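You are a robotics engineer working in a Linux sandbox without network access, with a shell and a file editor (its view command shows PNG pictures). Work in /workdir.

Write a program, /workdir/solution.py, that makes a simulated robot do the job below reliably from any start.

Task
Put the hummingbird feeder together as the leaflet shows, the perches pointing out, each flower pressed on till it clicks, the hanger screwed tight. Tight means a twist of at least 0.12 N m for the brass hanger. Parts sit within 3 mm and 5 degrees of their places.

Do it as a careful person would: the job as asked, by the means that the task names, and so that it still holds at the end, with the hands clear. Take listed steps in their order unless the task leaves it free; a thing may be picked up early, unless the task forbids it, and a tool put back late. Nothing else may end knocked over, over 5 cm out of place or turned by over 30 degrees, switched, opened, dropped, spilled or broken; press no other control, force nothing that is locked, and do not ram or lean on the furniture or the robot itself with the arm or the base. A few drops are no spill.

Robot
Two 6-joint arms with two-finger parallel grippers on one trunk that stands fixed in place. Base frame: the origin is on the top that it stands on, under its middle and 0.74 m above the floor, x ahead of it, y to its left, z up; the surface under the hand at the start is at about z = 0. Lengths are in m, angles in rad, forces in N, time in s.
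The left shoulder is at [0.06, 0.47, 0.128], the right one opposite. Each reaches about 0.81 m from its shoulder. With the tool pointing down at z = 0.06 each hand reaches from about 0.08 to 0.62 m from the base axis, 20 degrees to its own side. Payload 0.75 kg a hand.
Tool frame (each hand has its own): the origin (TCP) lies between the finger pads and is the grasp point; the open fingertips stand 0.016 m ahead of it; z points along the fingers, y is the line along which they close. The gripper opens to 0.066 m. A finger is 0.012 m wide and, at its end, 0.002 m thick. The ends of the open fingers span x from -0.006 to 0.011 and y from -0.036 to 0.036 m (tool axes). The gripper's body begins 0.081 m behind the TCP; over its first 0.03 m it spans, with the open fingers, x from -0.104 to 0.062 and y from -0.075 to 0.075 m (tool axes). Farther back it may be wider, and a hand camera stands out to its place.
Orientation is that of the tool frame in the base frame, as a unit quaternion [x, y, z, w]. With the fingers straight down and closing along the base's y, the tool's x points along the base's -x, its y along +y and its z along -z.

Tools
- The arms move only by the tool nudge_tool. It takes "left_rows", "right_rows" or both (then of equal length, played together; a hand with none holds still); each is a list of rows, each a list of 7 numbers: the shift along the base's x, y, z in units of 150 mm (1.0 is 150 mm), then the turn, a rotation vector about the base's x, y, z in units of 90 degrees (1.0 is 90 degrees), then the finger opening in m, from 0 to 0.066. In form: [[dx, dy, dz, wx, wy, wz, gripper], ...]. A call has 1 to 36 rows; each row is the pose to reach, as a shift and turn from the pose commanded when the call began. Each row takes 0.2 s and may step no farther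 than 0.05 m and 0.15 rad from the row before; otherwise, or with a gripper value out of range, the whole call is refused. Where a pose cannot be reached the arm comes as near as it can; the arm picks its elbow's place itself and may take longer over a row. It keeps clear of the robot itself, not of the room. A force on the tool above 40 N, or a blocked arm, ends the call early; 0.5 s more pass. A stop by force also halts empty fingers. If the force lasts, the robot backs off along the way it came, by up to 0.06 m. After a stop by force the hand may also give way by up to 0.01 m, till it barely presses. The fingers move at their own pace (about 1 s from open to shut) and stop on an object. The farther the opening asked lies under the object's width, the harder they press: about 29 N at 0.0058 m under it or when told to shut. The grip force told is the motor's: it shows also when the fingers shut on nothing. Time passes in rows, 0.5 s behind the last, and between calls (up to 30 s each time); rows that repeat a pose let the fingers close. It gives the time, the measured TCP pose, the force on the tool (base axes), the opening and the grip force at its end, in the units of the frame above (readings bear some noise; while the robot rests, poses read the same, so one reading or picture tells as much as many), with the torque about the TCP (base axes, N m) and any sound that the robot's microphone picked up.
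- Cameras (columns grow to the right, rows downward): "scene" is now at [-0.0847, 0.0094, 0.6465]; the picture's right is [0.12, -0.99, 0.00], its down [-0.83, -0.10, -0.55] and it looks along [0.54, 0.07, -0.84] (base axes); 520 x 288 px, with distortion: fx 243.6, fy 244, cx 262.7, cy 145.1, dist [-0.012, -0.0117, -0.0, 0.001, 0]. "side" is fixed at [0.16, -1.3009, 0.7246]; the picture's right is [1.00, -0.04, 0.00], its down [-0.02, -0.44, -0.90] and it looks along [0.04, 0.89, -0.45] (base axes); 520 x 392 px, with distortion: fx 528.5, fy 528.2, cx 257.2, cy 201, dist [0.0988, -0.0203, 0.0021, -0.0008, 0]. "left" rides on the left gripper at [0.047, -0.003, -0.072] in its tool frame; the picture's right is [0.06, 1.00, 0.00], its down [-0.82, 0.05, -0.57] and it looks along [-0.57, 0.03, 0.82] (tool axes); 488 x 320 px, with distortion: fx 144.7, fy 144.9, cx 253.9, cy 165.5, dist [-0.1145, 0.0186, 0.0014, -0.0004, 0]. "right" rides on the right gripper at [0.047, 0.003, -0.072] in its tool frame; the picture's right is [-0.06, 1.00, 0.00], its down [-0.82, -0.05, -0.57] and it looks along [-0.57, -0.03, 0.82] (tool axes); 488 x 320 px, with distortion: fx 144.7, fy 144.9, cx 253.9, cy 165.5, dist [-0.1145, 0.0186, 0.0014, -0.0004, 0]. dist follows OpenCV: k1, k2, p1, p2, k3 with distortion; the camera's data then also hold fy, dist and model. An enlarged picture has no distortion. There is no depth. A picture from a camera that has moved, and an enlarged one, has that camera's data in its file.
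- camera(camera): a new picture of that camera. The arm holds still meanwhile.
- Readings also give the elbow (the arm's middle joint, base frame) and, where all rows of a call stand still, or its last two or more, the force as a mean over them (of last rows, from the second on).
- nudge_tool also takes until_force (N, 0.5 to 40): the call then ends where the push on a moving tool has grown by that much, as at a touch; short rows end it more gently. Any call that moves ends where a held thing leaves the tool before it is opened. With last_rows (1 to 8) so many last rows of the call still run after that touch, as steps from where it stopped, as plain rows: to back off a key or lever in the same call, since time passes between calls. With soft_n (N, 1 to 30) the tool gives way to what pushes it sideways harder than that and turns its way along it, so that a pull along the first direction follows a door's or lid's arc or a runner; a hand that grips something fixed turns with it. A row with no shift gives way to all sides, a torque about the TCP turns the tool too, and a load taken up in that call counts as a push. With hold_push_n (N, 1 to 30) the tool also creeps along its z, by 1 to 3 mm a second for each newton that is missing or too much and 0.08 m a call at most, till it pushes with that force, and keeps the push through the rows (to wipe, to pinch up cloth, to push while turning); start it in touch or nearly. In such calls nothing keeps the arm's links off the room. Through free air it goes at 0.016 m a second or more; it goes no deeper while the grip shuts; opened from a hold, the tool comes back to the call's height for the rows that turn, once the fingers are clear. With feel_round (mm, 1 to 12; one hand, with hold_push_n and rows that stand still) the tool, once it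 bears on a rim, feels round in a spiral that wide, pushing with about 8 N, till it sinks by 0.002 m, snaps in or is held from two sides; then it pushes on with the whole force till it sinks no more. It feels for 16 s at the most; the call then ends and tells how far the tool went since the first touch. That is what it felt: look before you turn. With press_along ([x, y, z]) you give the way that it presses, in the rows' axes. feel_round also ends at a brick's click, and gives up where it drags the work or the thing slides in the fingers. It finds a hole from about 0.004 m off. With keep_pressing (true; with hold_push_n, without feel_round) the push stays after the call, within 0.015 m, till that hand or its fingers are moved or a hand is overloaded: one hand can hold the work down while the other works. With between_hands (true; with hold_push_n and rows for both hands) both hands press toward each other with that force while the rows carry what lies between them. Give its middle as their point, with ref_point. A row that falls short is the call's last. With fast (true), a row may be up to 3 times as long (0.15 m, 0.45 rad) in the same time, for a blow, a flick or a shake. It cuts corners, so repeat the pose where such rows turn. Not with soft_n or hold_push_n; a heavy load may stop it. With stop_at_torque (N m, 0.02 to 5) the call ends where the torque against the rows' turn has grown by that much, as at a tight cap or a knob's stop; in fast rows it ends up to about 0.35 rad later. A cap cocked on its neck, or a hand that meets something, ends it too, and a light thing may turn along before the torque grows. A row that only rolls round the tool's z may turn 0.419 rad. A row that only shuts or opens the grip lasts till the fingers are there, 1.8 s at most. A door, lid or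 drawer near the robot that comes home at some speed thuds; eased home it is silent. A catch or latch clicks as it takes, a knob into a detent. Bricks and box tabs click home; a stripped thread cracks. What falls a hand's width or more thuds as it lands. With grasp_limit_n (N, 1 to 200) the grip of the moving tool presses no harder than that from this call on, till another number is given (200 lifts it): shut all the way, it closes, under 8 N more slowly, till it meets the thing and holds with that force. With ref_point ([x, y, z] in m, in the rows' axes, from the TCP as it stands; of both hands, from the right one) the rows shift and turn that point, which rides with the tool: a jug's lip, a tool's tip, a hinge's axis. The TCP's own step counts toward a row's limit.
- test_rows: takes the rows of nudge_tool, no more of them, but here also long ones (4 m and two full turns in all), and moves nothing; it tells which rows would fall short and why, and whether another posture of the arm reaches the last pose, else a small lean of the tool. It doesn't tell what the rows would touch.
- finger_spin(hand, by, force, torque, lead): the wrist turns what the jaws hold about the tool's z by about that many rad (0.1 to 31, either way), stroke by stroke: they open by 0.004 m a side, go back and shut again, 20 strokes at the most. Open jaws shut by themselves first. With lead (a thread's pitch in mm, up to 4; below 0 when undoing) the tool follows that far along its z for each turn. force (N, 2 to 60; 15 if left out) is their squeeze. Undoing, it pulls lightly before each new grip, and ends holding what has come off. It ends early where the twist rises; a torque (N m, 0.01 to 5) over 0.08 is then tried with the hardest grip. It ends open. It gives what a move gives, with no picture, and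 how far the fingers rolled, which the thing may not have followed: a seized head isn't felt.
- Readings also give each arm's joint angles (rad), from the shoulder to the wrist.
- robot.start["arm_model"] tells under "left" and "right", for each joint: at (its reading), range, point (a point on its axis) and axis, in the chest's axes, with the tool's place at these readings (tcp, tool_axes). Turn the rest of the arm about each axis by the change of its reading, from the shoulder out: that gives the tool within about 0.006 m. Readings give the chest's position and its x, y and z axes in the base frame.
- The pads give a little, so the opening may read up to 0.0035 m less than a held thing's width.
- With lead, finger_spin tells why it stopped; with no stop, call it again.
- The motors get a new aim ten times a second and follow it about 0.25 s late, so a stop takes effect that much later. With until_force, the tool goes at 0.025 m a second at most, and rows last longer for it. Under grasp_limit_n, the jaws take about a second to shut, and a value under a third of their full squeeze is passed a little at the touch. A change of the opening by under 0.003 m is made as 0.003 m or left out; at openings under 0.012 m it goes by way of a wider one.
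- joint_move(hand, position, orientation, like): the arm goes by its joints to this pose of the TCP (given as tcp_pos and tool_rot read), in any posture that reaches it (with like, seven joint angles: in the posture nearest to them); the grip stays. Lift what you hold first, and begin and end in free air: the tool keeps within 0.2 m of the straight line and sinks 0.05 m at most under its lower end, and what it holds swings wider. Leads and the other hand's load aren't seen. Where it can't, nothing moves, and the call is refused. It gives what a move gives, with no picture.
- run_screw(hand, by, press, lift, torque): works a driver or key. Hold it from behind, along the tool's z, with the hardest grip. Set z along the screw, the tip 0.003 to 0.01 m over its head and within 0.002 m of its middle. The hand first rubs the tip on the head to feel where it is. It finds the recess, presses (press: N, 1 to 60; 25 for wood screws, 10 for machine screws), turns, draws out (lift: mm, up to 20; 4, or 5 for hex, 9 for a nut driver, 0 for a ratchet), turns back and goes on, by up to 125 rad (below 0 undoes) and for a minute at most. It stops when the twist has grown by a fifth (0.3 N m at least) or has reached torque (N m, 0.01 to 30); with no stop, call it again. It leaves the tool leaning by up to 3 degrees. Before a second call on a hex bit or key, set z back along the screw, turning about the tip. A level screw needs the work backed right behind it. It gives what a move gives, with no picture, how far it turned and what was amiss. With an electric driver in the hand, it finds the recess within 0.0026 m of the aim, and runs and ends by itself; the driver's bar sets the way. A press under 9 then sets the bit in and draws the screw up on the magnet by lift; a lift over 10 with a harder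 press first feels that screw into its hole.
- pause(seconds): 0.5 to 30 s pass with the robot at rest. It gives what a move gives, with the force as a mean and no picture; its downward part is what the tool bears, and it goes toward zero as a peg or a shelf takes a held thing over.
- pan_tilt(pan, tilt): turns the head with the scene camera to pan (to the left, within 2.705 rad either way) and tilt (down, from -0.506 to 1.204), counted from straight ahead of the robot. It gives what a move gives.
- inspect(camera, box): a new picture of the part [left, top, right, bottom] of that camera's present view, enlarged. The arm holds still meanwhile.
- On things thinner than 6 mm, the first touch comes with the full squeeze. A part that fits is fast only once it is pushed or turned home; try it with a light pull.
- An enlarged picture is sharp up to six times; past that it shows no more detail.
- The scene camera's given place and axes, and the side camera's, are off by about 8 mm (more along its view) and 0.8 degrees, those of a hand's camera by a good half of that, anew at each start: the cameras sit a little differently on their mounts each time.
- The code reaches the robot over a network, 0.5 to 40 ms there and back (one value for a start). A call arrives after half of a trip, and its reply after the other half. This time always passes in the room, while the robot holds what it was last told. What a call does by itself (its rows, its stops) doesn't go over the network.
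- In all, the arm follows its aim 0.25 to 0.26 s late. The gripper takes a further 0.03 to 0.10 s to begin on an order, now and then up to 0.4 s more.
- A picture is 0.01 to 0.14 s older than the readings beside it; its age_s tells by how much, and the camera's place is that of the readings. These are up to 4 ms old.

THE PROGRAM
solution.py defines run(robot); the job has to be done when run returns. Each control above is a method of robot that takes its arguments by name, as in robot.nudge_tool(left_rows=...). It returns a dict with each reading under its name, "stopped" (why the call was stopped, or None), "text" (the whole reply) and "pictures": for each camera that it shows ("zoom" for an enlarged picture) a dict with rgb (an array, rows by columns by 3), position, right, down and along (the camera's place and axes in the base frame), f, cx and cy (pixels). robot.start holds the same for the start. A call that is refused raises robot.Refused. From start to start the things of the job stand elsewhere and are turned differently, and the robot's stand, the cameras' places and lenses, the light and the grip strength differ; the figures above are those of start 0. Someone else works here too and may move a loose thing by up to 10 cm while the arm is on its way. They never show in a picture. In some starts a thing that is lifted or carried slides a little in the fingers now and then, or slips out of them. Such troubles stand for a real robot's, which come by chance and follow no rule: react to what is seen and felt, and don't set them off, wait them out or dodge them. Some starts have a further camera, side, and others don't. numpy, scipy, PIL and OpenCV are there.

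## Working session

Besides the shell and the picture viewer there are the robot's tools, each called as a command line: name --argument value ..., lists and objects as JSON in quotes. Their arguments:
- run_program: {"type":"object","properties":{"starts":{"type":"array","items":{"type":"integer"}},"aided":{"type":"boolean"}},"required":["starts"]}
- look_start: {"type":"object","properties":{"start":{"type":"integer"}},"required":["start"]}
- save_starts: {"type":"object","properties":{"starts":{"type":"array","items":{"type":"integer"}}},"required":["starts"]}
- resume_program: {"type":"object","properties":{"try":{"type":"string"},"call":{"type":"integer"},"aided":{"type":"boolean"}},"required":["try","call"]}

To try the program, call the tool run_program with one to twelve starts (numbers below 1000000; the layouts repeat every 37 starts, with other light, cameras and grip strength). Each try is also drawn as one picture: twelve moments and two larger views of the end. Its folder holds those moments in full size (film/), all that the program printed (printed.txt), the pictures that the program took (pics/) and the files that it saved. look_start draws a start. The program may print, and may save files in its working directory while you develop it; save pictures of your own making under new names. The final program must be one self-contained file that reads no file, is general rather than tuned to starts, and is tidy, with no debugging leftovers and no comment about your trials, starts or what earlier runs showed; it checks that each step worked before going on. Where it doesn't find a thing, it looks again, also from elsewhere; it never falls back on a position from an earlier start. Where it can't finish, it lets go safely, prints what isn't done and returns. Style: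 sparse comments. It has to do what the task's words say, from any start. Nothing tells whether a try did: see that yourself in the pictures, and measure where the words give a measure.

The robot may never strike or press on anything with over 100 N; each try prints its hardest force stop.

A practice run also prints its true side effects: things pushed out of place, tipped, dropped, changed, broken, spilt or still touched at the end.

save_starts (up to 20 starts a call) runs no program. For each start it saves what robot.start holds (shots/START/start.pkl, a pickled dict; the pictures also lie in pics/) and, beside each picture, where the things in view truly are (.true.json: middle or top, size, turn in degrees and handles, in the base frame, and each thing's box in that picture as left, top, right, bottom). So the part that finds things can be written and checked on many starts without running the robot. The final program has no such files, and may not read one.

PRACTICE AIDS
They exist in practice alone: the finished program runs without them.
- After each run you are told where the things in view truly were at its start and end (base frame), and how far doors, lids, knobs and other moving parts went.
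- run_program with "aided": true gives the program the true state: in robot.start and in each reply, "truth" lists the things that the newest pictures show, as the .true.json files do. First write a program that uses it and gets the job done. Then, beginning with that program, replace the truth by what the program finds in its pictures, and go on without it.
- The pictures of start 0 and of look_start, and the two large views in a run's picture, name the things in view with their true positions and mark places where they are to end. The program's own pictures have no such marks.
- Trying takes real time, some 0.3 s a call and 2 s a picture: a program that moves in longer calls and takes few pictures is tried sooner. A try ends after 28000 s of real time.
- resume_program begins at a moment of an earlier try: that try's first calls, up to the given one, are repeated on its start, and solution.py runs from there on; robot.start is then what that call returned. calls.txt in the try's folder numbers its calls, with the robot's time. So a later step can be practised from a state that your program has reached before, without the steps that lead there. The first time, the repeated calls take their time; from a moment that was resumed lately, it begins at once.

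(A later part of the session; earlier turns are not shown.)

```bash
cd /workdir && cat src/a_geo.py src/b_chain.py src/c_picture.py
```

```text
import contextlib
import copy
import functools
import itertools
import re

import cv2
import numpy as np
from scipy.optimize import least_squares
from scipy.spatial import ConvexHull
from scipy.spatial.transform import Rotation

X, Y, Z = np.eye(3)
DEG = np.pi / 180


def norm(v):
    return np.linalg.norm(v, axis=-1)


def unit(v):
    v = np.asarray(v, float)
    return v / np.maximum(norm(v), 1e-12)[..., None]


def rot(w):
    return cv2.Rodrigues(np.asarray(w, float))[0]


def rotvec(R):
    return Rotation.from_matrix(R[:3, :3]).as_rotvec()


def pose(p=(0, 0, 0), R=None):
    T = np.eye(4)
    T[:3, 3] = p
    if R is not None:
        T[:3, :3] = R
    return T


def turn(w):
    return pose(R=rot(w))


def inv(T):
    return pose(-T[:3, :3].T @ T[:3, 3], T[:3, :3].T)


def apply(T, P):
    return np.asarray(P, float) @ T[:3, :3].T + T[:3, 3]


def angle(a, b):
    return np.arctan2(norm(np.cross(a, b)), np.dot(a, b))


def align(a, b):
    """The least rotation that takes direction a to b."""
    return rot(unit(np.cross(a, b)) * angle(a, b))


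def heading(a):
    return np.array([np.cos(a), np.sin(a), 0.0])


def bearing(v):
    return np.arctan2(v[1], v[0])


def flat(v):
    return np.asarray(v, float) * [1, 1, 0]


def raised(T, by):
    return pose(Z * by) @ T


def swung(T, w, about):
    """T turned by the rotation vector w about a point."""
    return pose(about) @ turn(w) @ pose(-about) @ T


def wrap(a, period=2 * np.pi):
    return (a + period / 2) % period - period / 2


def frame(z, x):
    z = unit(z)
    y = unit(np.cross(z, x))
    return np.column_stack([np.cross(y, z), y, z])


def along(a, b, step):
    n = max(1, int(norm(b - a) / step))
    return a + (np.arange(n)[:, None] + 0.5) / n * (b - a), np.tile(unit(b - a), (n, 1))


class Tube:
    """A cylinder about the z of its frame, hollow if inner is given."""

    def __init__(self, outer, z0, z1, inner=0.0, at=(0, 0, 0), R=None, solid=True, drawn="tbs"):
        self.outer, self.inner, self.z0, self.z1 = outer, inner, z0, z1
        self.T, self.solid, self.drawn = pose(at, R), solid, drawn
        self.back = inv(self.T)
        self.middle, self.size = apply(self.T, Z * (z0 + z1) / 2), np.hypot(outer, (z1 - z0) / 2)

    def moved(self, T):
        T = T @ self.T
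        return Tube(self.outer, self.z0, self.z1, self.inner, T[:3, 3], T[:3, :3], self.solid, self.drawn)

    def hit(self, eye, dirs, grow=0.0):
        o, d = apply(self.back, eye), dirs @ self.T[:3, :3]
        a = np.maximum(d[:, 0] ** 2 + d[:, 1] ** 2, 1e-12)
        mid = -(d[:, :2] @ o[:2]) / a
        near = o[0] ** 2 + o[1] ** 2 - a * mid ** 2

        def span(r):
            half = np.sqrt(np.maximum(r * r - near, 0) / a)
            return mid - half, mid + half

        dz = np.where(np.abs(d[:, 2]) < 1e-9, 1e-9, d[:, 2])
        s0, s1 = (self.z0 - grow - o[2]) / dz, (self.z1 + grow - o[2]) / dz
        t0, t1 = span(self.outer + grow)
        t0, t1 = np.maximum(t0, np.minimum(s0, s1)), np.minimum(t1, np.maximum(s0, s1))
        if self.inner:
            h0, h1 = span(self.inner - grow)
            t0 = np.where((t0 >= h0) & (t0 < h1), h1, t0)
        return np.where((t0 < t1) & (t1 > 0), t0, np.inf)

    def distance(self, P):
        Q = apply(self.back, P)
        r = np.hypot(Q[:, 0], Q[:, 1])
        a = np.maximum(r - self.outer, self.inner - r) if self.inner else r - self.outer
        b = np.maximum(Q[:, 2] - self.z1, self.z0 - Q[:, 2])
        return np.hypot(np.maximum(a, 0), np.maximum(b, 0)) + np.minimum(np.maximum(a, b), 0)

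    def edges(self, eye, step):
        o, out = apply(self.back, eye), []
        circles = dict(t=(self.outer, self.z1), b=(self.outer, self.z0),
                       T=(self.inner, self.z1), B=(self.inner, self.z0))
        for key, (r, z) in circles.items():
            if key in self.drawn:
                n = max(8, int(2 * np.pi * r / step))
                c, s = np.cos(np.arange(n) * 2 * np.pi / n), np.sin(np.arange(n) * 2 * np.pi / n)
                out.append((np.column_stack([r * c, r * s, np.full(n, z)]), np.column_stack([-s, c, 0 * c])))
        far = np.hypot(o[0], o[1])
        if "s" in self.drawn and far > self.outer:
            for side in (-1, 1):
                p = self.outer * heading(bearing(o) + side * np.arccos(self.outer / far))
                out.append(along(p + Z * self.z0, p + Z * self.z1, step))
        return [(apply(self.T, P), D @ self.T[:3, :3].T) for P, D in out]


class Block:
    """The convex hull of some corners."""

    def __init__(self, corners, solid=True, lines=None):
        self.corners, self.solid = np.array(corners, float), solid
        self.middle = self.corners.mean(0)
        self.size = norm(self.corners - self.middle).max()
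        hull = ConvexHull(self.corners)
        self.planes = hull.equations[np.unique(hull.equations.round(5), axis=0, return_index=True)[1]]
        on = np.abs(self.corners @ self.planes[:, :3].T + self.planes[:, 3]) < 1e-3
        self.lines = lines if lines is not None else [
            (i, j) for i in range(len(on)) for j in range(i) if (on[i] & on[j]).sum() > 1]

    def moved(self, T):
        return Block(apply(T, self.corners), self.solid, self.lines)

    def hit(self, eye, dirs, grow=0.0):
        slope = dirs @ self.planes[:, :3].T
        slope = np.where(np.abs(slope) < 1e-9, 1e-9, slope)
        t = (np.reshape(grow, (-1, 1)) - (self.planes[:, :3] @ eye + self.planes[:, 3])) / slope
        t0, t1 = np.where(slope < 0, t, -np.inf).max(1), np.where(slope > 0, t, np.inf).min(1)
        return np.where((t0 < t1) & (t1 > 0), t0, np.inf)

    def distance(self, P):
        return (P @ self.planes[:, :3].T + self.planes[:, 3]).max(1)

    def edges(self, eye, step):
        return [along(self.corners[i], self.corners[j], step) for i, j in self.lines]


def box(xs, ys, zs, T=np.eye(4), **options):
    return Block(apply(T, [(x, y, z) for x in xs for y in ys for z in zs]), **options)


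def first_hit(shapes, eye, dirs, grow=0.0):
    t = np.full(len(dirs), np.inf)
    for shape in shapes:
        if shape.solid:
            to = shape.middle - eye
            near = to @ to - (dirs @ to) ** 2 < (shape.size + 2 * grow) ** 2
            if near.any():
                t[near] = np.minimum(t[near], shape.hit(eye, dirs[near], grow))
    return t


class Model:
    """Shapes, each with the name of its colour."""

    def __init__(self, colour, shapes):
        self.shapes, self.colours = list(shapes), [colour] * len(shapes)

    def plus(self, other, T=np.eye(4)):
        both = Model(None, self.shapes + [shape.moved(T) for shape in other.shapes])
        both.colours = self.colours + other.colours
        return both

    def distance(self, P):
        """The least distance of these points from the model, below 0 if one is inside."""
        return min(shape.distance(P).min(initial=1e3) for shape in self.shapes if shape.solid)

    def points(self):
        """Points all over its edges."""
        eyes = [500 * heading(k * np.pi / 4) + 30 * Z for k in range(3)]
        P = np.vstack([P for eye in eyes for shape in self.shapes for P, _ in shape.edges(eye, 2.5)])
        return P[np.unique(P.round(1), axis=0, return_index=True)[1]]

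    def edges(self, eye, step, gap):
        """Visible edge points, their directions, the side of the background (0: neither) and their shapes."""
        found = [(P, D, np.full(len(P), k)) for k, shape in enumerate(self.shapes) for P, D in shape.edges(eye, step)]
        P, D, owner = (np.concatenate(v) for v in zip(*found))
        far, dirs = norm(P - eye), unit(P - eye)
        solid = np.array([shape.solid for shape in self.shapes])[owner]
        seen = norm(np.cross(dirs, D)) > 0.12
        for k, shape in enumerate(self.shapes):
            if shape.solid:
                seen &= shape.hit(eye, dirs, np.where((owner == k) | ~solid, -0.03, 0.03)) > far
        P, D = P[seen], D[seen]
        side = unit(np.cross(D, P - eye)) * gap
        free = np.isinf(first_hit(self.shapes, eye, unit(np.vstack([P + side, P - side]) - eye))).reshape(2, -1)
        return P, D, free[0].astype(int) - free[1], owner[seen]
JOINTS = [0, 1, 3, 4, 5, 6]


def read_pose(reply, hand):
    return pose(np.array(reply[hand + "_tcp_pos"]) * 1000,
                Rotation.from_quat(reply[hand + "_tool_rot"]).as_matrix())


def twist(A, B):
    """Shift and turn, in base axes, from pose A to pose B."""
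    return np.r_[B[:3, 3] - A[:3, 3], rotvec(B[:3, :3] @ A[:3, :3].T)]


class Chain:
    """Kinematics of one arm."""

    def __init__(self, start, hand):
        model = start["arm_model"][hand]
        chest = pose(np.array(start["chest position"]) * 1000, np.array(start["chest axes"]).T)
        self.home = np.array(model["at"])[JOINTS]
        self.low, self.high = np.array(model["range"])[JOINTS].T
        self.points = apply(chest, np.array(model["point"])[JOINTS] * 1000)
        self.axes = unit(np.array(model["axis"])[JOINTS] @ chest[:3, :3].T)
        tool = np.array(model["tool_axes"])
        self.tool = chest @ pose(np.array(model["tcp"]) * 1000, frame(tool[2], tool[0]))
        self.span = norm(self.points[2] - self.points[1]) + norm(self.points[4] - self.points[2]) - 13

    def links(self, q):
        T, points, axes = np.eye(4), [], []
        for point, axis, by in zip(self.points, self.axes, q - self.home):
            points.append(apply(T, point))
            axes.append(T[:3, :3] @ axis)
            R = rot(axis * by)
            T = T @ pose(point - R @ point, R)
        return T @ self.tool, np.array(points), np.array(axes)

    def forward(self, q):
        return self.links(q)[0]

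    def slack(self, q):
        """How much farther the arm could stretch."""
        points = self.links(q)[1]
        return self.span - norm(points[4] - points[1])

    def jacobian(self, q):
        T, points, axes = self.links(q)
        return T, np.vstack([np.cross(axes, T[:3, 3] - points).T, axes.T])

    def refine(self, goal, q):
        for _ in range(40):
            T, J = self.jacobian(q)
            e = twist(T, goal)
            if norm(e[:3]) < 0.005 and norm(e[3:]) < 2e-5:
                return q
            W = np.array([1, 1, 1, 200, 200, 200])
            J = J * W[:, None]
            dq = np.linalg.solve(J.T @ J + 4 * np.eye(6), J.T @ (e * W))
            q = q + dq * min(1, 0.4 / np.abs(dq).max())
        return None

    def steps(self, a, b):
        """Joint angles on the way from a to b, none farther from the one before than a row may go."""
        step = twist(self.forward(a), self.forward(b))
        n = int(max(norm(step[:3]) / 45, norm(step[3:]) / 0.135, np.abs(b - a).max() / 0.3)) + 1
        qs = np.linspace(a, b, n + 1)
        return [b] if n == 1 else sum(map(self.steps, qs[:-1], qs[1:]), [])

    def allows(self, q, passing=False):
        """Whether the joints are off their ends, the wrist is bent and the elbow keeps over the table."""
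        elbow, spare = self.links(q)[1][2], 0.04 if passing else 0.08
        inside = (q > self.low + spare).all() and (q < self.high - spare).all() and q[4] > 3.1 * spare
        return inside and abs(elbow[1]) < 632 + 20 * passing and elbow[0] > -170 - 20 * passing

    def inverse(self, goal):
        """The elbow-up joint angles for a tool pose, or None if it is out of reach."""
        wrist = apply(goal, apply(inv(self.tool), self.points[4])) - self.points[0]
        was = self.points[4] - self.points[0]
        swing = wrap(bearing(wrist) - bearing(was)) * self.axes[0, 2]
        if norm(wrist + self.points[0] - self.points[1]) > self.span:
            return None
        q = np.array([self.home[0] + swing, 0.2, 1.5, 0, 1.4, 0])
        T, _, axes = self.links(q)
        q[5] = bearing(T[:3, :3].T @ align(goal[:3, 2], T[:3, 2]) @ goal[:3, 0]) * (axes[5] @ T[:3, 2])
        q = self.refine(goal, q)
        if q is None or abs(q[3]) > 1.6:
            return None
        q[5] = wrap(q[5])
        return q if self.allows(q) else None
class Picture:
    """One picture with its lens. `place` is the camera's pose; `hidden` lists models in the way, with their poses."""

    def __init__(self, data):
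        self.rgb = np.asarray(data["rgb"])
        self.height, self.width = self.rgb.shape[:2]
        self.f = float(data["f"])
        self.K = np.array([[self.f, 0, data["cx"]], [0, data.get("fy", self.f), data["cy"]], [0, 0, 1]], float)
        self.dist = np.array(data.get("dist", np.zeros(5)), float)
        self.place = pose(np.array(data["position"]) * 1000, frame(data["along"], data["right"]))
        self.smooth = cv2.GaussianBlur(self.rgb.astype(np.float32), (0, 0), 0.7)
        self.tints, self.hidden = {}, []

    def project(self, P):
        P = np.atleast_2d(P)
        z = np.maximum(P[:, 2], 0.35 * np.hypot(P[:, 0], P[:, 1]) + 1e-6)
        x, y = P[:, 0] / z, P[:, 1] / z
        if self.dist.any():
            k1, k2, p1, p2, k3 = self.dist
            r = x * x + y * y
            x, y = x * k + 2 * p1 * x * y + p2 * (r + 2 * x * x), y * k + 2 * p2 * x * y + p1 * (r + 2 * y * y)
        return np.column_stack([x * self.K[0, 0] + self.K[0, 2], y * self.K[1, 1] + self.K[1, 2]])

    def rays(self, uv):
        uv = np.asarray(uv, float).reshape(-1, 1, 2)
        xy = cv2.undistortPointsIter(uv, self.K, self.dist, None, None, (cv2.TERM_CRITERIA_COUNT, 30, 0))[:, 0]
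        return unit(np.column_stack([xy, np.ones(len(xy))]))

    def pixels(self, P):
        return self.project(apply(inv(self.place), P))

    def ground(self, uv, z):
        dirs = self.rays(uv) @ self.place[:3, :3].T
        return self.place[:3, 3] + dirs * ((z - self.place[2, 3]) / np.minimum(dirs[:, 2], -0.05))[:, None]

    def depth(self, P, things, grow):
        """How far the lines of sight to these points run before they meet one of the things."""
        far = np.full(len(P), np.inf)
        for model, T in things:
            eye, Q = apply(inv(T), self.place[:3, 3]), apply(inv(T), P)
            far = np.minimum(far, first_hit(model.shapes, eye, unit(Q - eye), grow))
        return far

    def clear(self, P):
        """Which of these points nothing hides."""
        return self.depth(P, self.hidden, 0.6) > norm(P - self.place[:3, 3])

    def scale(self, point):
        """Pixels to the millimetre."""
        return self.f / norm(point - self.place[:3, 3])

    def behind(self, *things):
        """The same picture with more things in the way."""
        pic = copy.copy(self)
        pic.hidden = self.hidden + list(things)
        return pic

    def shows(self, uv, border=0):
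        return ((uv >= border) & (uv <= np.array([self.width, self.height]) - 1 - border)).all(1)


def sample(image, uv):
    uv = np.asarray(uv, np.float32)
    return cv2.remap(image, uv[..., 0], uv[..., 1], cv2.INTER_LINEAR, borderMode=cv2.BORDER_REPLICATE)


def enlarged(robot, camera, lens, uv):
    size = np.array([lens.width, lens.height])
    low, high = np.clip(uv.min(0), 0, size), np.clip(uv.max(0), 0, size)
    half = size / 2 * np.clip(((high - low) / size).max(), 1 / 6, 1)
    middle = np.clip((low + high) / 2, half, size - half)
    reply = robot.inspect(camera=camera, box=[int(round(v)) for v in (*(middle - half), *(middle + half))])
    return Picture(reply["pictures"]["zoom"])


def ball(centre, radius):
    return centre + radius * unit([(x, y, z) for x in (-1, 0, 1) for y in (-1, 0, 1) for z in (-1, 0, 1)])
```

```bash
cd /workdir && cat src/d_fit.py src/g_sight.py
```

```text
def ramp(v, lo, hi):
    return np.clip((v - lo) / (hi - lo), 0, 1)


def tint(pic, name):
    """How well each pixel suits a part's colour, from 0 to 1."""
    if name not in pic.tints:
        h, s, v = np.moveaxis(cv2.cvtColor(pic.smooth / 255, cv2.COLOR_RGB2HSV), 2, 0)

        def hue(mid, full, none):
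            return ramp(np.abs(wrap(h - mid, 360)), none, full)

        if name == "red":
            out = hue(-8, 15, 23) * ramp(s, 0.15, 0.35) * ramp(v, 0.05, 0.12)
        elif name == "yellow":
            out = hue(52, 12, 20) * ramp(s, 0.42, 0.62) * ramp(v, 0.1, 0.25)
        elif name == "brass":
            out = hue(45, 14, 24) * ramp(s, 0.48, 0.68) * ramp(v, 0.08, 0.2)
        elif name == "gilt":
            out = hue(45, 16, 30) * (ramp(s, 0.35, 0.7) / 2 + ramp(pic.smooth[..., 1] - pic.smooth[..., 2], 20, 130) * 1.3)
        elif name == "green":
            out = hue(112, 30, 45) * ramp(s, 0.25, 0.42)
        elif name == "teal":
            out = hue(174, 14, 26) * ramp(s, 0.25, 0.45) * ramp(v, 0.1, 0.25)
        elif name == "blue":
            out = hue(212, 14, 22) * ramp(s, 0.28, 0.42)
        elif name == "brown":
            out = hue(19, 5, 9) * ramp(s, 0.3, 0.42)
        elif name == "wood":
            out = hue(38, 16, 26) * ramp(s, 0.14, 0.22)
        elif name == "dark":
            out = ramp(v, 0.5, 0.2) * ramp(s * v, 0.16, 0.08)
        elif name == "dim":
            r, g, b = np.moveaxis(pic.smooth + 25, 2, 0)
            out = 1.2 * (1 - v) + 5 * np.minimum((np.minimum(r, b) * 3 + np.maximum(r, b)) / (4 * g), 1.05)
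        elif name == "slate":
            r, g, b = np.moveaxis(pic.smooth + 25, 2, 0)
            out = ramp((r + b) / (2 * g), 0.96, 0.99) * ramp(np.abs(r - b) / g, 0.26, 0.14) * ramp(g, 200, 160)
        else:
            out = ramp(pic.smooth.min(2) / 255, 0.3, 1.0) * 2.5
        pic.tints[name] = out.astype(np.float32)
    return pic.tints[name]


class Outline:
    """The edges that a picture should show of a model at the pose W."""

    def __init__(self, pic, model, W, spacing=4.0):
        self.pic, T = pic, inv(pic.place) @ W
        eye = inv(T)[:3, 3]
        pixel = norm(eye) / pic.f
        P, D, side, owner = model.edges(eye, spacing * pixel, 1.5 * pixel)
        Q, D = apply(T, P), D @ T[:3, :3].T
        uv = pic.project(Q)
        keep = pic.shows(uv, 3) & (Q[:, 2] > 15) & pic.clear(apply(W, P))
        self.share = (keep & (side != 0)).sum() / max(1, (side != 0).sum())
        P, Q, D, uv, side = P[keep], Q[keep], D[keep], uv[keep], side[keep]
        self.P, self.uv, self.outer, self.colours = P, uv, side != 0, np.array(model.colours)[owner[keep]]
        self.tangent = unit(pic.project(Q + 0.05 * D) - uv)
        away = pic.project(Q + 0.05 * unit(np.cross(D, Q)) * np.where(side < 0, -1, 1)[:, None]) - uv
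        self.normal = self.tangent[:, ::-1] * [1, -1]
        self.normal *= np.sign((self.normal * away).sum(1))[:, None]

    def search(self, reach):
        """Find the places and strengths of the best steps in the picture across each edge point."""
        s = np.arange(-reach - 3, reach + 4)
        grid = self.uv[:, None] + s[None, :, None] * self.normal[:, None]
        line = sum(sample(self.pic.smooth, grid + k * self.tangent[:, None]) for k in (-1.3, 0, 1.3)) / 3
        step = norm(line[:, 2:] - line[:, :-2])
        a, b, c = step[:, 1:-3], step[:, 2:-2], step[:, 3:-1]
        strength = np.where((b >= a) & (b > c), b * b / (b * b + 14.0 ** 2), 0)
        place = s[3:-3] + 0.5 * (a - c) / np.minimum(a - 2 * b + c, -1e-6) * (strength > 0)
        own = np.zeros(grid.shape[:2])
        for colour in set(self.colours):
            own[self.colours == colour] = sample(tint(self.pic, colour), grid[self.colours == colour])
        drop = ramp(own[:, 1:-5] - own[:, 5:-1], -0.02, 0.2)
        strength = strength * np.where(self.outer[:, None], 0.08 + drop, 0.6)
        best = np.argsort(-strength, 1)[:, :6]
        self.steps, self.strength = np.take_along_axis(place, best, 1), np.take_along_axis(strength, best, 1)

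    def pull(self, W, blur, swell):
        """Normal equations for a shift and turn of the model in its own axes. The outline may be `swell` pixels too wide."""
        T = inv(self.pic.place) @ W
        Q = apply(T, self.P)
        uv = self.pic.project(Q)
        G = np.column_stack([((self.pic.project(Q + 0.01 * a) - uv) * self.normal).sum(1) for a in T[:3, :3].T]) * 100
        spread = uv - uv.mean(0)
        J = np.column_stack([G, np.cross(self.P, G), (spread * self.normal).sum(1) / norm(spread).mean()])
        off = self.steps - ((uv - self.uv) * self.normal).sum(1)[:, None]
        self.met = np.minimum(1, (self.strength * np.exp(-0.5 * (off / 1.2) ** 2)).max(1) / 0.5)
        share = self.strength * np.exp(-0.5 * (off / blur) ** 2)
        total = share.sum(1) + 1e-9
        weight = total / (total + 0.15) * np.minimum(1, total + 0.3) * min(1, 80 / len(total)) / (0.5 * blur) ** 2
        H, g = J.T @ (J * weight[:, None]), J.T @ (weight * (share * off).sum(1) / total)
        tie = H[:6, 6] / (H[6, 6] + swell ** -2)
        return H[:6, :6] - np.outer(tie, H[6, :6]), g[:6] - tie * g[6]


def nudged(T, d):
    """T shifted and turned by d, in its own axes."""
    return T @ pose(d[:3], rot(d[3:]))


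def difference(A, B):
    """The nudge from A to B."""
    off = inv(A) @ B
    return np.r_[off[:3, 3], rotvec(off)]


def trust(shift, degrees, R=np.eye(3), at=(0, 0, 0)):
    """Weights for a prior with these spreads of the point `at`, along and about the axes R."""
    lever = np.eye(6)
    lever[:3, 3:] = np.cross(np.eye(3), at).T
    root = np.kron(np.eye(2), R.T) @ lever / np.r_[np.broadcast_to(shift, 3), np.broadcast_to(degrees, 3) * DEG][:, None]
    return root.T @ root


class Fit:
    """A model's edges pulled onto those of some pictures. `score` is the share of its outline that was met.

    The prior holds the weights of six deviations from `expected`, the first guess if there is none.
    The cameras of all pictures but the first may be a little off their places."""

    def __init__(self, pics, model, W, reach, prior, expected=None, swell=0.01):
        expected = W if expected is None else expected
        self.pics, self.model = pics, model
        self.W, self.score, self.inner, self.share = W, 0.0, 0.0, 0.0
        drift = np.zeros(3 + 3 * len(pics))
        moves = np.tile(np.eye(6, len(drift)), (len(pics), 1, 1))
        for k in range(1, len(pics)):
            moves[k, :3, 3 + 3 * k:6 + 3 * k] = np.eye(3)
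        damping = np.diag(np.r_[[0.02] * 3, [30] * 3, np.full(len(drift) - 6, 1.5)])
        for span, blurs in ((reach, np.geomspace(reach / 2, 2, 6)), (5, (2, 1.5, 1.2, 1, 1)), (3, (1, 0.8, 0.8))):
            lines = [(Outline(pic, model, nudged(W, S @ drift)), S) for pic, S in zip(pics, moves)]
            lines = [(line, S) for line, S in lines if line.outer.sum() >= 8]
            if not lines:
                return
            for line, _ in lines:
                line.search(int(span))
            for blur in blurs:
                A = damping + moves[0].T @ prior @ moves[0]
                b = moves[0].T @ prior @ difference(W, expected) - damping @ drift
                for line, S in lines:
                    H, g = line.pull(nudged(W, S @ drift), blur, swell)
                    A, b = A + S.T @ H @ S, b + S.T @ g
                step = np.linalg.solve(A, b)
                W, drift[6:] = nudged(W, step[:6]), drift[6:] + step[6:]
        lines = [line for line, _ in lines]
        self.W, self.weights, self.share = W, H, max(line.share for line in lines)
        self.score = np.mean([line.met[line.outer].mean() for line in lines])
        self.inner = np.mean([line.met[~line.outer].sum() / max(8, (~line.outer).sum()) for line in lines])


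def slide(pic, model, W, reach):
    """Swing the model across the picture to where its outline suits its colour best."""
    line = Outline(pic, model, W, spacing=6.0)
    if line.outer.sum() < 8:
        return W, 0.0
    stride = max(1.5, reach / 14)
    s = np.arange(-14, 15) * stride
    shifts, score = np.stack(np.meshgrid(s, s), -1).reshape(-1, 1, 2), 0
    for colour in set(line.colours[line.outer]):
        own = cv2.GaussianBlur(tint(pic, colour), (0, 0), stride * 0.7)
        mine = line.outer & (line.colours == colour)
        uv, out = line.uv[mine] + shifts, 1.5 * stride * line.normal[mine]
        score += np.clip(sample(own, uv - out) - sample(own, uv + out), -0.2, 0.6).sum(1) / 0.6 / line.outer.sum()
    best = np.argmax(score * (1 - 0.1 * (norm(shifts[:, 0]) / reach) ** 2))
    a, b = pic.rays(line.uv.mean(0) + [(0, 0), shifts[best, 0]]) @ pic.place[:3, :3].T
    eye, middle = pic.place[:3, 3], apply(W, line.P.mean(0))
    return pose((align(a, b) - np.eye(3)) @ (middle - eye)) @ W, score[best]
TABLE = ((20, -560), (560, 580))
CLOTH_HEIGHT = 80
# The ring in which a part's colour should show, and the one in which it should not.
BLOTS = {BASIN: (0, 64, 99, 101), COVER: (0, 68, 85, 95), GASKET: (61, 72, 42, 52), MOAT: (0, 22, 45, 55),
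         FLOWER: (0, 15, 45, 55), PERCH: (0, 9, 45, 55), GUARD: (0, 7, 17, 23), HANGER: (0, 10, 45, 55)}


class TopView:
    """Pictures redrawn as if seen from straight above, at the height of the parts."""

    STEP = 1.5

    def __init__(self, pics, low, high, z=15.0):
        self.low = np.array(low[:2], float)
        grid = np.meshgrid(*(np.arange(a, b, self.STEP) for a, b in zip(low[:2], high[:2])), indexing="ij")
        self.P = np.stack([*grid, np.full(grid[0].shape, z)], -1)
        self.smooth, self.tints = np.full(self.P.shape, (115, 130, 120), np.float32), {}
        P = self.P.reshape(-1, 3)
        for pic in pics:
            uv = pic.pixels(P)
            seen = pic.shows(uv, 1)
            seen[seen] = np.isinf(pic.depth(P[seen], pic.hidden, 3.5))
            seen = seen.reshape(grid[0].shape)
            self.smooth[seen] = sample(pic.smooth, uv.reshape(*seen.shape, 2))[seen]

    def pixels(self, P):
        return ((P[..., :2] - self.low) / self.STEP)[..., ::-1]

    def ring(self, inner, outer):
        s = np.arange(-int(outer / self.STEP), int(outer / self.STEP) + 1) * self.STEP
        r = np.hypot(*np.meshgrid(s, s))
        return ((r >= inner) & (r <= outer)).astype(np.uint8)

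    def mean(self, image, inner, outer):
        ring = self.ring(inner, outer)
        return cv2.filter2D(image, -1, ring / ring.sum(), borderType=cv2.BORDER_REPLICATE)

    def heights(self):
        things = cv2.morphologyEx(ramp(clutter(self), 0.3, 0.7), cv2.MORPH_OPEN, self.ring(0, 2))
        low = cv2.dilate(np.maximum(10 * tint(self, "wood"), 36 * things), self.ring(0, 14))
        return np.maximum(low, cv2.dilate(CLOTH_HEIGHT * self.cloth, self.ring(0, 24)))

    def cloth(self):
        return cv2.morphologyEx((tint(self, "blue") > 0.5).astype(np.uint8), cv2.MORPH_OPEN, self.ring(0, 12))

    def distances(self, taken):
        return np.minimum(cv2.distanceTransform((~taken).astype(np.uint8), cv2.DIST_L2, 5), 1e3) * self.STEP

    def spots(self, kind, count=8):
        """Where a part of this kind may be, the likeliest place first."""
        own, sizes = tint(self, kind.colour), BLOTS[kind]
        if kind is HANGER:
            own = np.maximum(own, ramp(cv2.morphologyEx(tint(self, "gilt"), cv2.MORPH_TOPHAT, self.ring(0, 20)), 0.25, 0.7))
        if sizes[1] < 30:
            large = self.distances(own < 0.4) > sizes[1] + 13
            own = own * (self.distances(large) > sizes[1] + 22)
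        if kind is PERCH:
            own = cv2.morphologyEx(own, cv2.MORPH_CLOSE, self.ring(0, 6))
        outside = cv2.dilate(self.mean(own, 0, 5), self.ring(*sizes[2:])) if kind is BASIN else self.mean(own, *sizes[2:])
        leaflet = (self.P[..., 0] > 500 - sizes[1]) & (np.abs(self.P[..., 1] - 40) < 240)
        likely = (self.mean(own, *sizes[:2]) - outside) * ~leaflet
        if kind is HANGER:
            loop = self.mean(own, 10, 15) - self.mean(own, 0, 8.5) - self.mean(own, 19, 24)
            likely *= 0.3 + ramp(cv2.dilate(loop, self.ring(44, 62)), 0.2, 0.45)
        for body, radius in (((0, 0, 0), 65), ((45, 470, 0), 118), ((45, -470, 0), 118)):
            likely[norm(flat(self.P) - body) < radius] = 0
        likely, found = likely * (likely >= cv2.dilate(likely, self.ring(0, 10))), []
        while len(found) < count and likely.max() > 0.1:
            found.append(self.P.reshape(-1, 3)[likely.argmax()])
            likely[norm(self.P - found[-1]) < (42 if kind is PERCH else max(1.7 * sizes[1], 25))] = 0
        return found


def clutter(pic):
    return np.max([tint(pic, name) for name in ("red", "yellow", "brass", "green", "teal", "blue", "dark", "brown")], 0)


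def attitudes(kind):
    """The ways a part may lie, each with a handicap for being unlikely and the degrees that it may be off."""
    def all_round(count, tip=0, spin=0, handicap=0.0, period=360, spread=12):
        R = rot(Y * tip * DEG) @ rot(Z * spin * DEG)
        return [(rot(Z * DEG * period * k / count) @ R, handicap, spread) for k in range(count)]

    if kind is PERCH:
        ways = [(0, 0, 0), (20, 0, 0.02), (-22, 0, 0.02), (20, 90, 0.02), (20, -90, 0.02), (-157, 0, 0.06),
                (50, 0, 0.08), (75, 0, 0.08), (-55, 0, 0.08), (-90, 0, 0.08), (70, 90, 0.08), (70, -90, 0.08)]
        return sum((all_round(24, *way) for way in ways), [])
    if kind is FLOWER:
        return (all_round(5, period=72, spread=2) + all_round(5, 180, 0, 0.05, 72, 2) + all_round(20, 77, 0, 0.02)
                + all_round(20, 72, 36, 0.02) + all_round(12, 25, 0, 0.08) + all_round(12, 50, 0, 0.06)
                + all_round(12, 105, 0, 0.06))
    if kind is GUARD:
        return (all_round(1, spread=2) + all_round(1, 180, 0, 0.05, spread=2) + all_round(20, 78, 0, 0.03)
                + all_round(12, 35, 0, 0.12) + all_round(12, 112, 0, 0.1))
    if kind is HANGER:
        return sum((all_round(36, 98, spin) for spin in (0, 45, 90, 135)), all_round(8, period=180, spread=2))
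    if kind is MOAT:
        return all_round(1, spread=4) + all_round(6, 168, 0, 0.08) + all_round(16, 82, 0, 0.08) + all_round(8, 25, 0, 0.06)
    over = all_round(1, 180, 0, 0.05, spread=5) + all_round(8, 158, 0, 0.08) if kind is GASKET else []
    return all_round(1, spread=5) + all_round(8, 22, 0, 0.06) + over


def presence(pic, kind, W):
    """How much of a part's colour shows where it should. A part that is out of sight counts as there."""
    P = apply(W, kind.points[::1 + len(kind.points) // 400])
    seen = (pic.depth(P, [(kind.model, W)], -0.8) < pic.depth(P, pic.hidden, 1.5)) & pic.shows(pic.pixels(P), 2)
    return sample(tint(pic, kind.colour), pic.pixels(P[seen])[None]).mean() if seen.mean() > 0.15 else 1.0


def overlap(pic, kind, W):
    """How well a part's shape and the patch of its colour cover each other."""
    s = np.linspace(-1, 1, 41) * (kind.radius + 3)
    P = apply(W, kind.mark) + np.stack(np.meshgrid(s, s), -1).reshape(-1, 2) @ pic.place[:3, :2].T
    inside, own = np.isfinite(pic.depth(P, [(kind.model, W)], 0)), sample(tint(pic, kind.colour), pic.pixels(P)[None])[0]
    clear = pic.clear(P)
    return (own * inside) @ clear / max(1, np.maximum(own, inside) @ clear)


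def by_holes(pic, W):
    """The cover's pose, turned so that its holes lie where it is least red."""
    holes = np.array([46 * heading(k * np.pi / 2) + 4 * heading(j * np.pi / 3) + 9.5 * Z for k in range(4) for j in range(6)])
    turned = [W @ turn(Z * a * DEG) for a in range(-44, 46, 2)]
    return min(turned, key=lambda V: sample(pic.smooth[..., 0] - pic.smooth[..., 1], pic.pixels(apply(V, holes))[None]).sum())


def worth(fit):
    return fit.score + 0.4 * fit.inner


def polish(pics, kind, W, prior, reach=3.0):
    swell = 200 / kind.radius ** 2 if len(pics) > 1 else 0.01
    fit = Fit(pics, kind.model, W, np.clip(reach * pics[0].scale(W[:3, 3]), 6, 18), prior, swell=swell)
    if kind is COVER:
        W = fit.W = by_holes(pics[0], fit.W)
    fit = Fit(pics, kind.model, fit.W, 6, prior, W, swell)
    if kind is GUARD:
        # In shade its edges are faint, and those of a shadow as strong.
        fit.score += min(np.mean([overlap(pic, kind, fit.W) for pic in pics]), 0.5) - 0.27
    return fit


def guesses(pic, kind, at, floors):
    """Poses that a part whose bulk shows at a point may have, each with its prior and handicap."""
    trials, uv = [], pic.pixels(at)
    marks = [kind.mark] + {PERCH: [29 * X + 3 * Z], HANGER: [54 * Z]}.get(kind, [])
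    for floor, mark, (R, handicap, spread) in itertools.product(floors, marks, attitudes(kind)):
        height = (R @ mark)[2] - kind.lowest(pose(R=R)) + floor
        W, score = slide(pic, kind.model, pose(pic.ground(uv, height)[0] - R @ mark, R), 11 * pic.scale(at))
        score += overlap(pic, kind, W) if kind is GUARD else 0
        trials.append((score - handicap + 0.15 * (spread < 6), handicap, spread, W))
    found, tried = [], []
    for score, handicap, spread, W in sorted(trials, key=lambda trial: -trial[0]):
        if len(tried) == 10 or score < 0.12:
            break
        if sum(angle(W[:3, 2], V[:3, 2]) < 0.4 for V in tried) < 3:
            tried.append(W)
            prior = trust(10, [spread, spread, 12], at=kind.mark)
            fit = polish([pic], kind, W, prior)
            if fit.score > 0.58 and fit.share > 0.4:
                found.append((worth(fit) - handicap, fit.W, prior, handicap))
    return [guess[1:] for guess in sorted(found, key=lambda guess: -guess[0])[:6]]


def triangulated(pics, kind, W):
    """W, moved along the first picture's line of sight to where the second one shows the part."""
    V = slide(pics[1], kind.model, W, 13 * pics[1].scale(W[:3, 3]))[0]
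    a, b = apply(W, kind.mark), apply(V, kind.mark)
    u, v = unit(a - pics[0].place[:3, 3]), unit(b - pics[1].place[:3, 3])
    return pose(u * np.linalg.lstsq(np.column_stack([u, -v]), b - a, rcond=None)[0][0]) @ W


def identify(pics, kind, guessed):
    """The guess that suits two pictures best, fitted to both, or None."""
    fits = []
    for W, prior, handicap in guessed:
        for start in (W, triangulated(pics, kind, W)):
            fit = polish(pics, kind, start, prior)
            if fit.score > 0.66 and kind.lowest(fit.W) > -6:
                fits.append((worth(fit) - handicap, fit))
    return max(fits, key=lambda pair: pair[0])[1] if fits else None


def follow_part(pic, kind, W):
    """A part's fit near a pose that was seen before. Only a wide part shows its height and lean in one picture."""
    height, lean = (8, 8) if kind.wide else (0.5, 1.5)
    prior = trust([10, 10, height], [lean, lean, 12], W[:3, :3].T, kind.mark)
    slid = slide(pic, kind.model, W, 7 * pic.scale(W[:3, 3]))[0]
    return max((polish([pic], kind, start, prior, 2.0) for start in (W, raised(slid, W[2, 3] - slid[2, 3]))), key=worth)


def fit_droop(pic, W):
    """The fit of a perch on its post at W, in a picture from its side."""
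    W = follow_part(pic, PERCH, W @ turn(Y * 3 * DEG)).W
    return Fit([pic], PERCH.model, W, 6, trust([3, 3, 2], [1.5, 8, 8], at=PERCH.mark))


def follow_basin(pic, model, W):
    """The basin's fit, with what is on it, near a pose that was seen before."""
    def fitted(start, degrees=0):
        prior, start = trust([8, 8, 4], [0.4, 0.4, 5]), start @ turn(Z * degrees * DEG)
        rough = Fit([pic], model, start, np.clip(4 * pic.scale(W[:3, 3]), 8, 18), prior)
        return Fit([pic], model, rough.W, 5, prior, start)

    best = fitted(W)
    if best.score < 0.85:
        slid = slide(pic, model, W, 16 * pic.scale(W[:3, 3]))[0]
        best = max([best] + [fitted(slid, degrees) for degrees in (0, -6, 6)], key=worth)
    return best


def search_basin(pic, model, at, yaw):
    """The basin's fit about a point, however it is turned."""
    starts = [slide(pic, model, pose(flat(at), rot(Z * (yaw + a * DEG))), 25 * pic.scale(at)) for a in range(-40, 46, 5)]
    starts = sorted(starts, key=lambda start: -start[1])[:3]
    return max((follow_basin(pic, model, W) for W, _ in starts), key=worth)


def fit_load(pic, load):
    """The held part's fit. The jaws leave it free only to slide along their faces and to swing about their line."""
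    kind, W = load.kind, pic.tool @ load.H
    line = load.H[:3, :3].T @ Y
    loose = kind is FLOWER
    prior = trust([2, 1 if loose else 0.3, 1.5], [4 if loose else 1, 4, 1 if kind is PERCH else 10],
                  frame(Z, np.cross(line, Z)), load.point)
    reach = np.clip(2.5 * pic.scale(W[:3, 3]), 8, 20)
    best = Fit([pic], kind.model, W, reach, prior)
    if worth(best) < 1.0 and best.score < 0.92:
        moves = [(0, 0, 0, a) for a in (-12, 12, -25, 25, -42, 42)] + [(3, 0, 0, 0), (-3, 0, 0, 0), (0, 0, 3.5, 0)]
        for *shift, degrees in moves:
            start = swung(pose(pic.tool[:3, :3] @ shift) @ W, pic.tool[:3, 1] * degrees * DEG, apply(W, load.point))
            fit = Fit([pic], kind.model, Fit([pic], kind.model, start, reach, prior).W, 8, prior)
            best = fit if worth(fit) > worth(best) + 0.06 and fit.score > best.score - 0.05 else best
    return best
```

```bash
cd /workdir && cat src/h_calibrate.py src/i_plan.py src/z_run.py; sed -n 278,294p src/j_job.py
```

```text
def fit_fingers(arm, pics):
    """The fingers' fit in the camera's axes, which tells where the camera sits on the hand."""
    seen = [copy.copy(pic) for pic in pics]
    for pic in seen:
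        pic.place, pic.hidden = np.eye(4), []
    model, told = fingers(arm.gap), inv(arm.told_mount)
    starts = [slide(seen[-1], model, raised(told, back), seen[-1].f / 9)[0] for back in range(-16, 17, 4)]
    return max((Fit(seen, model, W, 12, trust(7, 0.4), told) for W in starts + [inv(arm.mount)]), key=lambda f: f.score)


def solve_offsets(arm, sights, guess):
    """Zero errors of the joints, and the basin's pose, from how the camera saw the basin in several postures."""
    def basin(x):
        return pose([x[6], x[7], 0]) @ guess @ turn(Z * x[8] * DEG)

    def misfit(x):
        out = [x[:6] / 3, x[6:] / [10, 10, 3]]
        for q, seen, root in sights:
            camera = arm.chain.forward(q + x[:6] * DEG) @ arm.mount
            out.append(root @ difference(seen, inv(camera) @ basin(x)))
        return np.concatenate(out)

    x = least_squares(misfit, np.r_[arm.offsets / DEG, 0, 0, 0], loss="soft_l1", f_scale=2).x
    arm.offsets = x[:6] * DEG
    return basin(x), norm(misfit(x)[9:].reshape(-1, 6))


def whitening(fit):
    spread = np.linalg.inv(fit.weights + trust(50, 20)) * 4 + np.linalg.inv(trust(0.3, 0.12))
    return np.linalg.cholesky(np.linalg.inv(spread)).T


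def sight_basin(pic, basin, sure):
    """The bare basin's fit from an arm whose errors are not yet known."""
    W = slide(pic, BASIN.model, basin, pic.f * (0.05 if sure else 0.2))[0]
    rough = [Fit([pic], BASIN.model, W @ turn(Z * a * DEG), 16, trust(20, 3)) for a in ((0,) if sure > 2 else (0, -6, 6))]
    return max((Fit([pic], BASIN.model, fit.W, 6, trust(20, 3)) for fit in rough), key=lambda fit: fit.score)


def calibrate(arm, guess):
    """Learn the arm's errors by looking at the basin from all round. Gives the basin's pose."""
    pics, sights, basin, mounted = [], [], guess, False
    home = bearing(arm.shoulder - guess[:3, 3])
    views = ((300, 0, 0), (240, 0, 22), (240, 50, -22), (235, 100, 0), (330, 40, 0), (240, -30, -22), (235, -90, 15))
    arm.opening = 66
    for count, (distance, yaw, tilt) in enumerate(views, 1):
        middle = apply(basin, BASIN.mark)
        T = arm.facing(middle, distance, home + yaw * DEG, tilt * DEG, 26 * DEG)
        if not arm.admits(T):
            continue
        arm.move(T)
        tips = apply(arm.tool, [(x, y, z) for x in (-5, 20) for y in (-48, 48) for z in (15, -10)])
        pics.append(arm.picture(np.vstack([ball(middle, 105 if sights else 150), tips])))
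        if len(pics) in (1, 3) or count == len(views):
            fit = fit_fingers(arm, pics)
            if fit.score > 0.5:
                arm.mount, mounted = inv(fit.W), True
        pic = arm.view(pics[-1], pics[-1].tool)
        fit = sight_basin(pic, basin, len(sights))
        if fit.score > 0.6:
            sights.append((pic.q, inv(pic.place) @ fit.W, whitening(fit)))
            basin, misfits = solve_offsets(arm, sights, guess)
    if len(sights) < 5 or not mounted or np.sort(misfits)[-2] > 8:
        arm.offsets = np.zeros(6)
        raise Trouble(f"the views of the {arm.hand} hand do not agree")
    arm.limber()
    arm.known = True
    return basin
class Grasp:
    """A part between the jaws. H is its pose in the tool's axes; `skew` is what the closing jaws will turn away."""

    def __init__(self, kind, hold, H, skew=np.eye(4)):
        self.kind, self.hold, self.H, self.skew = kind, hold, H, skew
        self.point, self.opening = apply(inv(H), hold.pads), hold.opening

    def tool(self, W):
        return W @ inv(self.H) @ self.skew

    def stand_off(self):
        """How far back the fingers are well clear of the part."""
        return max(45, 28 - apply(self.H, self.kind.points)[:, 2].min())


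@functools.lru_cache(None)
def grips(kind):
    """Tool poses, in a part's axes, in which the hand meets it only at a hold, each with a penalty."""
    found = []
    for hold in kind.holds:
        for side, pitch in itertools.product(hold.sides, range(-168, 181, 12)):
            G = downward(hold.point, side * DEG, pitch * DEG) @ pose(-hold.pads)
            if gripper(hold.width + 2).distance(apply(inv(G), kind.points)) > -0.1:
                found.append((hold, G, hold.sides[side] + abs(pitch) / 30))
    return found


@functools.lru_cache(None)
def probes(gap):
    """Points on the ends of the fingers, and on the rest of the hand."""
    P = gripper(gap).points()
    return P[P[:, 2] > -12][::2], P[(P[:, 2] < -25) & (P[:, 2] > -140)][::9]


def body_cost(arm, top, T, gap):
    """How near the hand comes to the things on the table, to the leaflet behind them and to the robot."""
    P = apply(T, probes(gap)[1])
    clearance = arm.clearance(T, gap)
    if P[:, 2].min() < 6 or clearance < -4:
        return np.inf
    things = np.clip(sample(top.heights, top.pixels(P)[None])[0] + 10 - P[:, 2], 0, 60).max() / 6
    leaflet = max(0, (P[:, 0] - 0.5 * P[:, 2]).max() - 455) / 15
    return things + leaflet + 2.5 * ramp(clearance, 20, -4)


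class Surroundings:
    """The heights of what a picture shows round a part."""

    def __init__(self, pic, kind, W):
        floor = kind.lowest(W)
        self.pic, self.table = pic, floor if floor < 5 else floor - 10 if floor < 15 else 0
        grid = np.stack(np.meshgrid(np.arange(0, pic.width, 2), np.arange(0, pic.height, 2)), -1)
        far = pic.depth(pic.ground(grid, 0), pic.hidden + [(kind.model, W)], 1.8).reshape(grid.shape[:2])
        other = cv2.resize(np.isinf(far).astype(np.float32), (pic.width, pic.height))
        self.heights = self.table + np.maximum(10 * tint(pic, "wood"), 32 * ramp(clutter(pic), 0.3, 0.7)) * other

    def cost(self, T, *gaps):
        P = apply(T, np.vstack([probes(gap)[0] for gap in gaps]))
        sunk = np.clip(sample(self.heights, self.pic.pixels(P)[None])[0] + 1 - P[:, 2], 0, 8)
        return np.sort(sunk)[-16:].mean() / 1.8


def possible_grasps(arm, top, pic, kind, W):
    """All ways to grip a part where it lies: their costs, their numbers among its grips, and the grasps."""
    around, level = Surroundings(pic, kind, W), bearing(W[:3, :3].T @ Z)
    spins, skews = level + np.arange(24) * 15 * DEG, [(0, 0)]
    if kind is PERCH:
        spins, skews = [0], list(itertools.product((0, -13, 13), (0, -20, 20)))
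    elif kind is FLOWER:
        spins = np.r_[spins, (18 + 36 * np.arange(10)) * DEG]
    found = []
    for (number, (hold, G, cost)), spin, skew in itertools.product(enumerate(grips(kind)), spins, skews):
        H = inv(turn(Z * spin) @ G)
        askew = swung(np.eye(4), np.array([skew[0], 0, skew[1]]) * DEG, hold.pads)
        T = W @ inv(H) @ askew
        tilt, roll = angle(T[:3, 2], -Z), abs(T[2, 1])
        short = max(0, around.table + 1.2 - apply(T, corners(hold.opening))[:, 2].min()) if tilt < 1 else np.inf
        if short > 0.7 * hold.depth:
            continue
        grasp = Grasp(kind, hold, pose(Z * short / np.cos(tilt)) @ H, askew)
        T = grasp.tool(W)
        cost += tilt / 1.5 + 2 * roll + short / 3 + norm(np.array(skew)) / 16
        cost += abs(wrap(camera_side(T) - camera_side(arm.tool))) / 8
        if kind is FLOWER:
            cost += abs(wrap(spin / DEG - 18, 36)) / 36
        elif kind is GASKET and angle(W[:3, 2], Z) < 12 * DEG:
            # If it lies askew on the rim, the jaws would pinch that at its low side.
            cost -= W[2, :2] @ grasp.point[:2]
        crowding = around.cost(T, hold.opening + 3, hold.opening - 8)
        if crowding > 1 and not any(skew):
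            crowding, grasp.opening = min((crowding, hold.opening), (1 + around.cost(T, hold.opening - 5), hold.opening - 7))
        found.append((cost + crowding + body_cost(arm, top, T, grasp.opening), number, grasp))
    return [entry for entry in found if np.isfinite(entry[0])]


def placement(arm, grasp, basin, seats, solid, slack):
    """The best pose on a free seat, in the basin's axes, for a part in this grasp, or None.

    `slack` is the reach to be kept in hand; below 9 the other margins shrink with it."""
    kind, options, margin = grasp.kind, [], min(slack, 9) / 3
    if kind is HANGER and angle(grasp.H[:3, 2], -Z) > 28 * DEG:
        return None
    for seat, k in itertools.product(seats, range(kind.spins)):
        goal = seat @ turn(Z * 2 * np.pi * k / kind.spins)
        T = basin @ goal @ inv(grasp.H)
        if angle(T[:3, 2], -Z) > 58 * DEG or apply(T, corners(grasp.opening))[:, 2].min() < margin + 1:
            continue
        cost = abs(wrap(camera_side(T) - camera_side(arm.tool))) / 6 + norm(flat(T[:3, 3]) - arm.shoulder) / 150
        options.append((cost - 0.6 * heading(camera_side(T)) @ unit(flat(basin[:3, 3] - T[:3, 3]) + 20 * Z), goal, T))
    best = (np.inf, None)
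    for cost, goal, T in sorted(options, key=lambda option: option[0]):
        if cost < best[0]:
            P = apply(inv(T), solid)
            tips, body = (gripper(round(grasp.hold.width + 3)).distance(P[(P[:, 2] > -12) == end]) for end in (True, False))
            cost += ramp(body, 12, 3) * 2 + arm.strain(raised(T, kind.clear), slack)
            fits = cost < best[0] and tips > margin - 3 and body > margin
            if fits and arm.admits(raised(T, kind.clear), T, spare=3 * margin - 2):
                best = (cost, goal)
    return best[1]


def free_spot(arm, top, basin):
    """A level, empty place where this arm works at ease."""
    wood = tint(top, "wood") > 0.5
    taken = cv2.morphologyEx((clutter(top) > 0.5).astype(np.uint8), cv2.MORPH_OPEN, top.ring(0, 2)) > 0
    wood = cv2.medianBlur(wood.astype(np.uint8), 9) > 0
    room = np.minimum(np.minimum(np.maximum(top.distances(wood), top.distances(~wood)), 55) + 25, top.distances(taken))
    P = flat(top.P)
    for middle in top.spots(GASKET, 1):
        room = np.minimum(room, norm(P - flat(middle)) - 70)
    room = np.min([room, norm(P - flat(basin[:3, 3])) - 135, norm(P) - 150, 450 - P[..., 0], P[..., 0] - 120,
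                   480 - np.abs(P[..., 1])], 0)
    room -= np.maximum(np.abs(norm(P - arm.shoulder) - 330) - 50, 0) / 3
    best = np.unravel_index(room.argmax(), room.shape)
    return P[best] + Z * 10 * wood[best]


def set_down_pose(arm, top, grasp, spot, solid, upright):
    """A tool pose that puts the part down at a spot, upright or on its side with its top toward the arm. Or None."""
    kind, options = grasp.kind, []
    wanted = 0 if upright else 99 if kind is HANGER else 80
    for degrees in range(-64, 65) if kind is GASKET else range(-48, 57):
        T = downward((0, 0, 0), 0, degrees * DEG)
        P = apply(T @ grasp.H, kind.points)
        T = pose(spot - flat(P.min(0) + P.max(0)) / 2 - Z * P[:, 2].min()) @ T
        lean, P = angle((T @ grasp.H)[:3, 2], Z) / DEG, apply(T, corners(grasp.opening))
        if P[:, 2].min() > spot[2] + 0.5 and P[corners(grasp.opening)[:, 2] < -30, 2].min() > spot[2] + 5:
            options.append((abs(lean - wanted), T))
    off, T = min(options, key=lambda option: option[0], default=(np.inf, None))
    if off > (4 if upright and kind is GUARD else 11):
        return None

    def awkward(T):
        turning = abs(wrap(camera_side(T) - camera_side(arm.tool))) / 6
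        facing = camera_side(T) if upright else bearing((T @ grasp.H)[:, 2])
        astray = abs(wrap(facing - bearing(arm.shoulder - spot))) * (0.25 if upright else 2)
        return body_cost(arm, top, T, grasp.opening) + arm.strain(raised(T, 60)) + turning + astray

    for T in sorted((swung(T, Z * k * 20 * DEG, spot) for k in range(18)), key=awkward)[:6]:
        if gripper(grasp.opening).distance(apply(inv(T), solid)) > 12 and arm.admits(raised(T, 60), T):
            return T


def basin_site(arms, top, seen, bare):
    """A better place for the basin, now at `seen`, with room for its perches and in easy reach of both arms. Or None."""
    beside = norm(flat(top.P - seen[:3, 3]))
    shade = 0 if bare else tint(top, "dark") * (beside < 125)
    taken = (np.maximum(clutter(top), tint(top, "wood")) - shade) * (beside > 62) > 0.5
    room = top.distances(cv2.morphologyEx(taken.astype(np.uint8), cv2.MORPH_OPEN, top.ring(0, 3)) > 0)
    limb = [(0, 0), (35, 0), (30, 30), (62, 0), (50, 50), (68, 25), (68, -25), (85, 20), (85, -20), (100, 0),
            (114, 0), (114, 24), (114, -24)]
    footprint = np.vstack([apply(T, [(x, y, 0) for x, y in limb]) for T in QUARTERS])

    def crowded(W):
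        gaps = sample(room, top.pixels(apply(W, footprint))[None])[0]
        return 3 * ramp(gaps.min(), 22, 4) + (gaps < 4).sum() + 2 * ramp(gaps, 40, 10).mean()

    def awkward(W):
        p = flat(W[:3, 3])
        far = sum(max(0, norm(p - arm.shoulder) - easy) / 35 for arm, easy in zip(arms, (465, 505)))
        wrist = ramp(abs(wrap(bearing(W[:, 0]) - bearing(arms[0].shoulder - p), np.pi / 2)), 25 * DEG, 12 * DEG)
        post = ramp(min(norm(flat(apply(W @ T, 185 * X))) for T in QUARTERS), 125, 70)
        return far + (wrist + 2 * post) * bare

    yaws = bearing(seen[:, 0]) + np.arange(-45, 46, 7.5) * DEG
    best = min((pose([x, y, 0], rot(Z * yaw)) for x in range(180, 350, 10) for y in range(-70, 150, 10) for yaw in yaws),
               key=lambda W: crowded(W) + awkward(W) + difference(seen, W) ** 2 @ [1e-5, 1e-5, 0, 0, 0, 0.1])
    return best if crowded(best) + awkward(best) < crowded(seen) * bare + awkward(seen) - 0.6 else None
def run(robot):
    job = Job(robot)
    try:
        job.prepare()
        job.assemble()
    except job.mishaps as trouble:
        print("Giving up:", trouble)
    job.finish()
            arm.move(backed(T, -1), free=False)
            if arm.miss(T) @ T[:3, 2] > grasp.hold.depth + 1.5:
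                self.rake(arm, Surroundings(pic, kind, fit.W), T)
                raise Trouble(f"the fingers do not get round the {kind.name}")
            arm.send([arm.q])
        arm.grip(squeeze)
        if abs(arm.gap - grasp.hold.width + 1) > 3.5:
            raise Trouble(f"the fingers did not get the {kind.name}")
        return fit.W, grasp

    def rake(self, arm, around, T):
        """One finger stands on an edge beside a lying part: draw the part away from there with it."""
        cost, side = min((around.cost(T @ pose(Y * side * 12), arm.opening + 3), side) for side in (-1, 1))
        if arm.lowest(T) < around.table + 9 and cost + 1 < around.cost(T @ pose(Y * side * -4), arm.opening + 3):
            arm.move(raised(arm.tool, -2.5) @ pose(Y * side * 19), step=3, free=False)

    def pick(self, arm, grasp, W):
```

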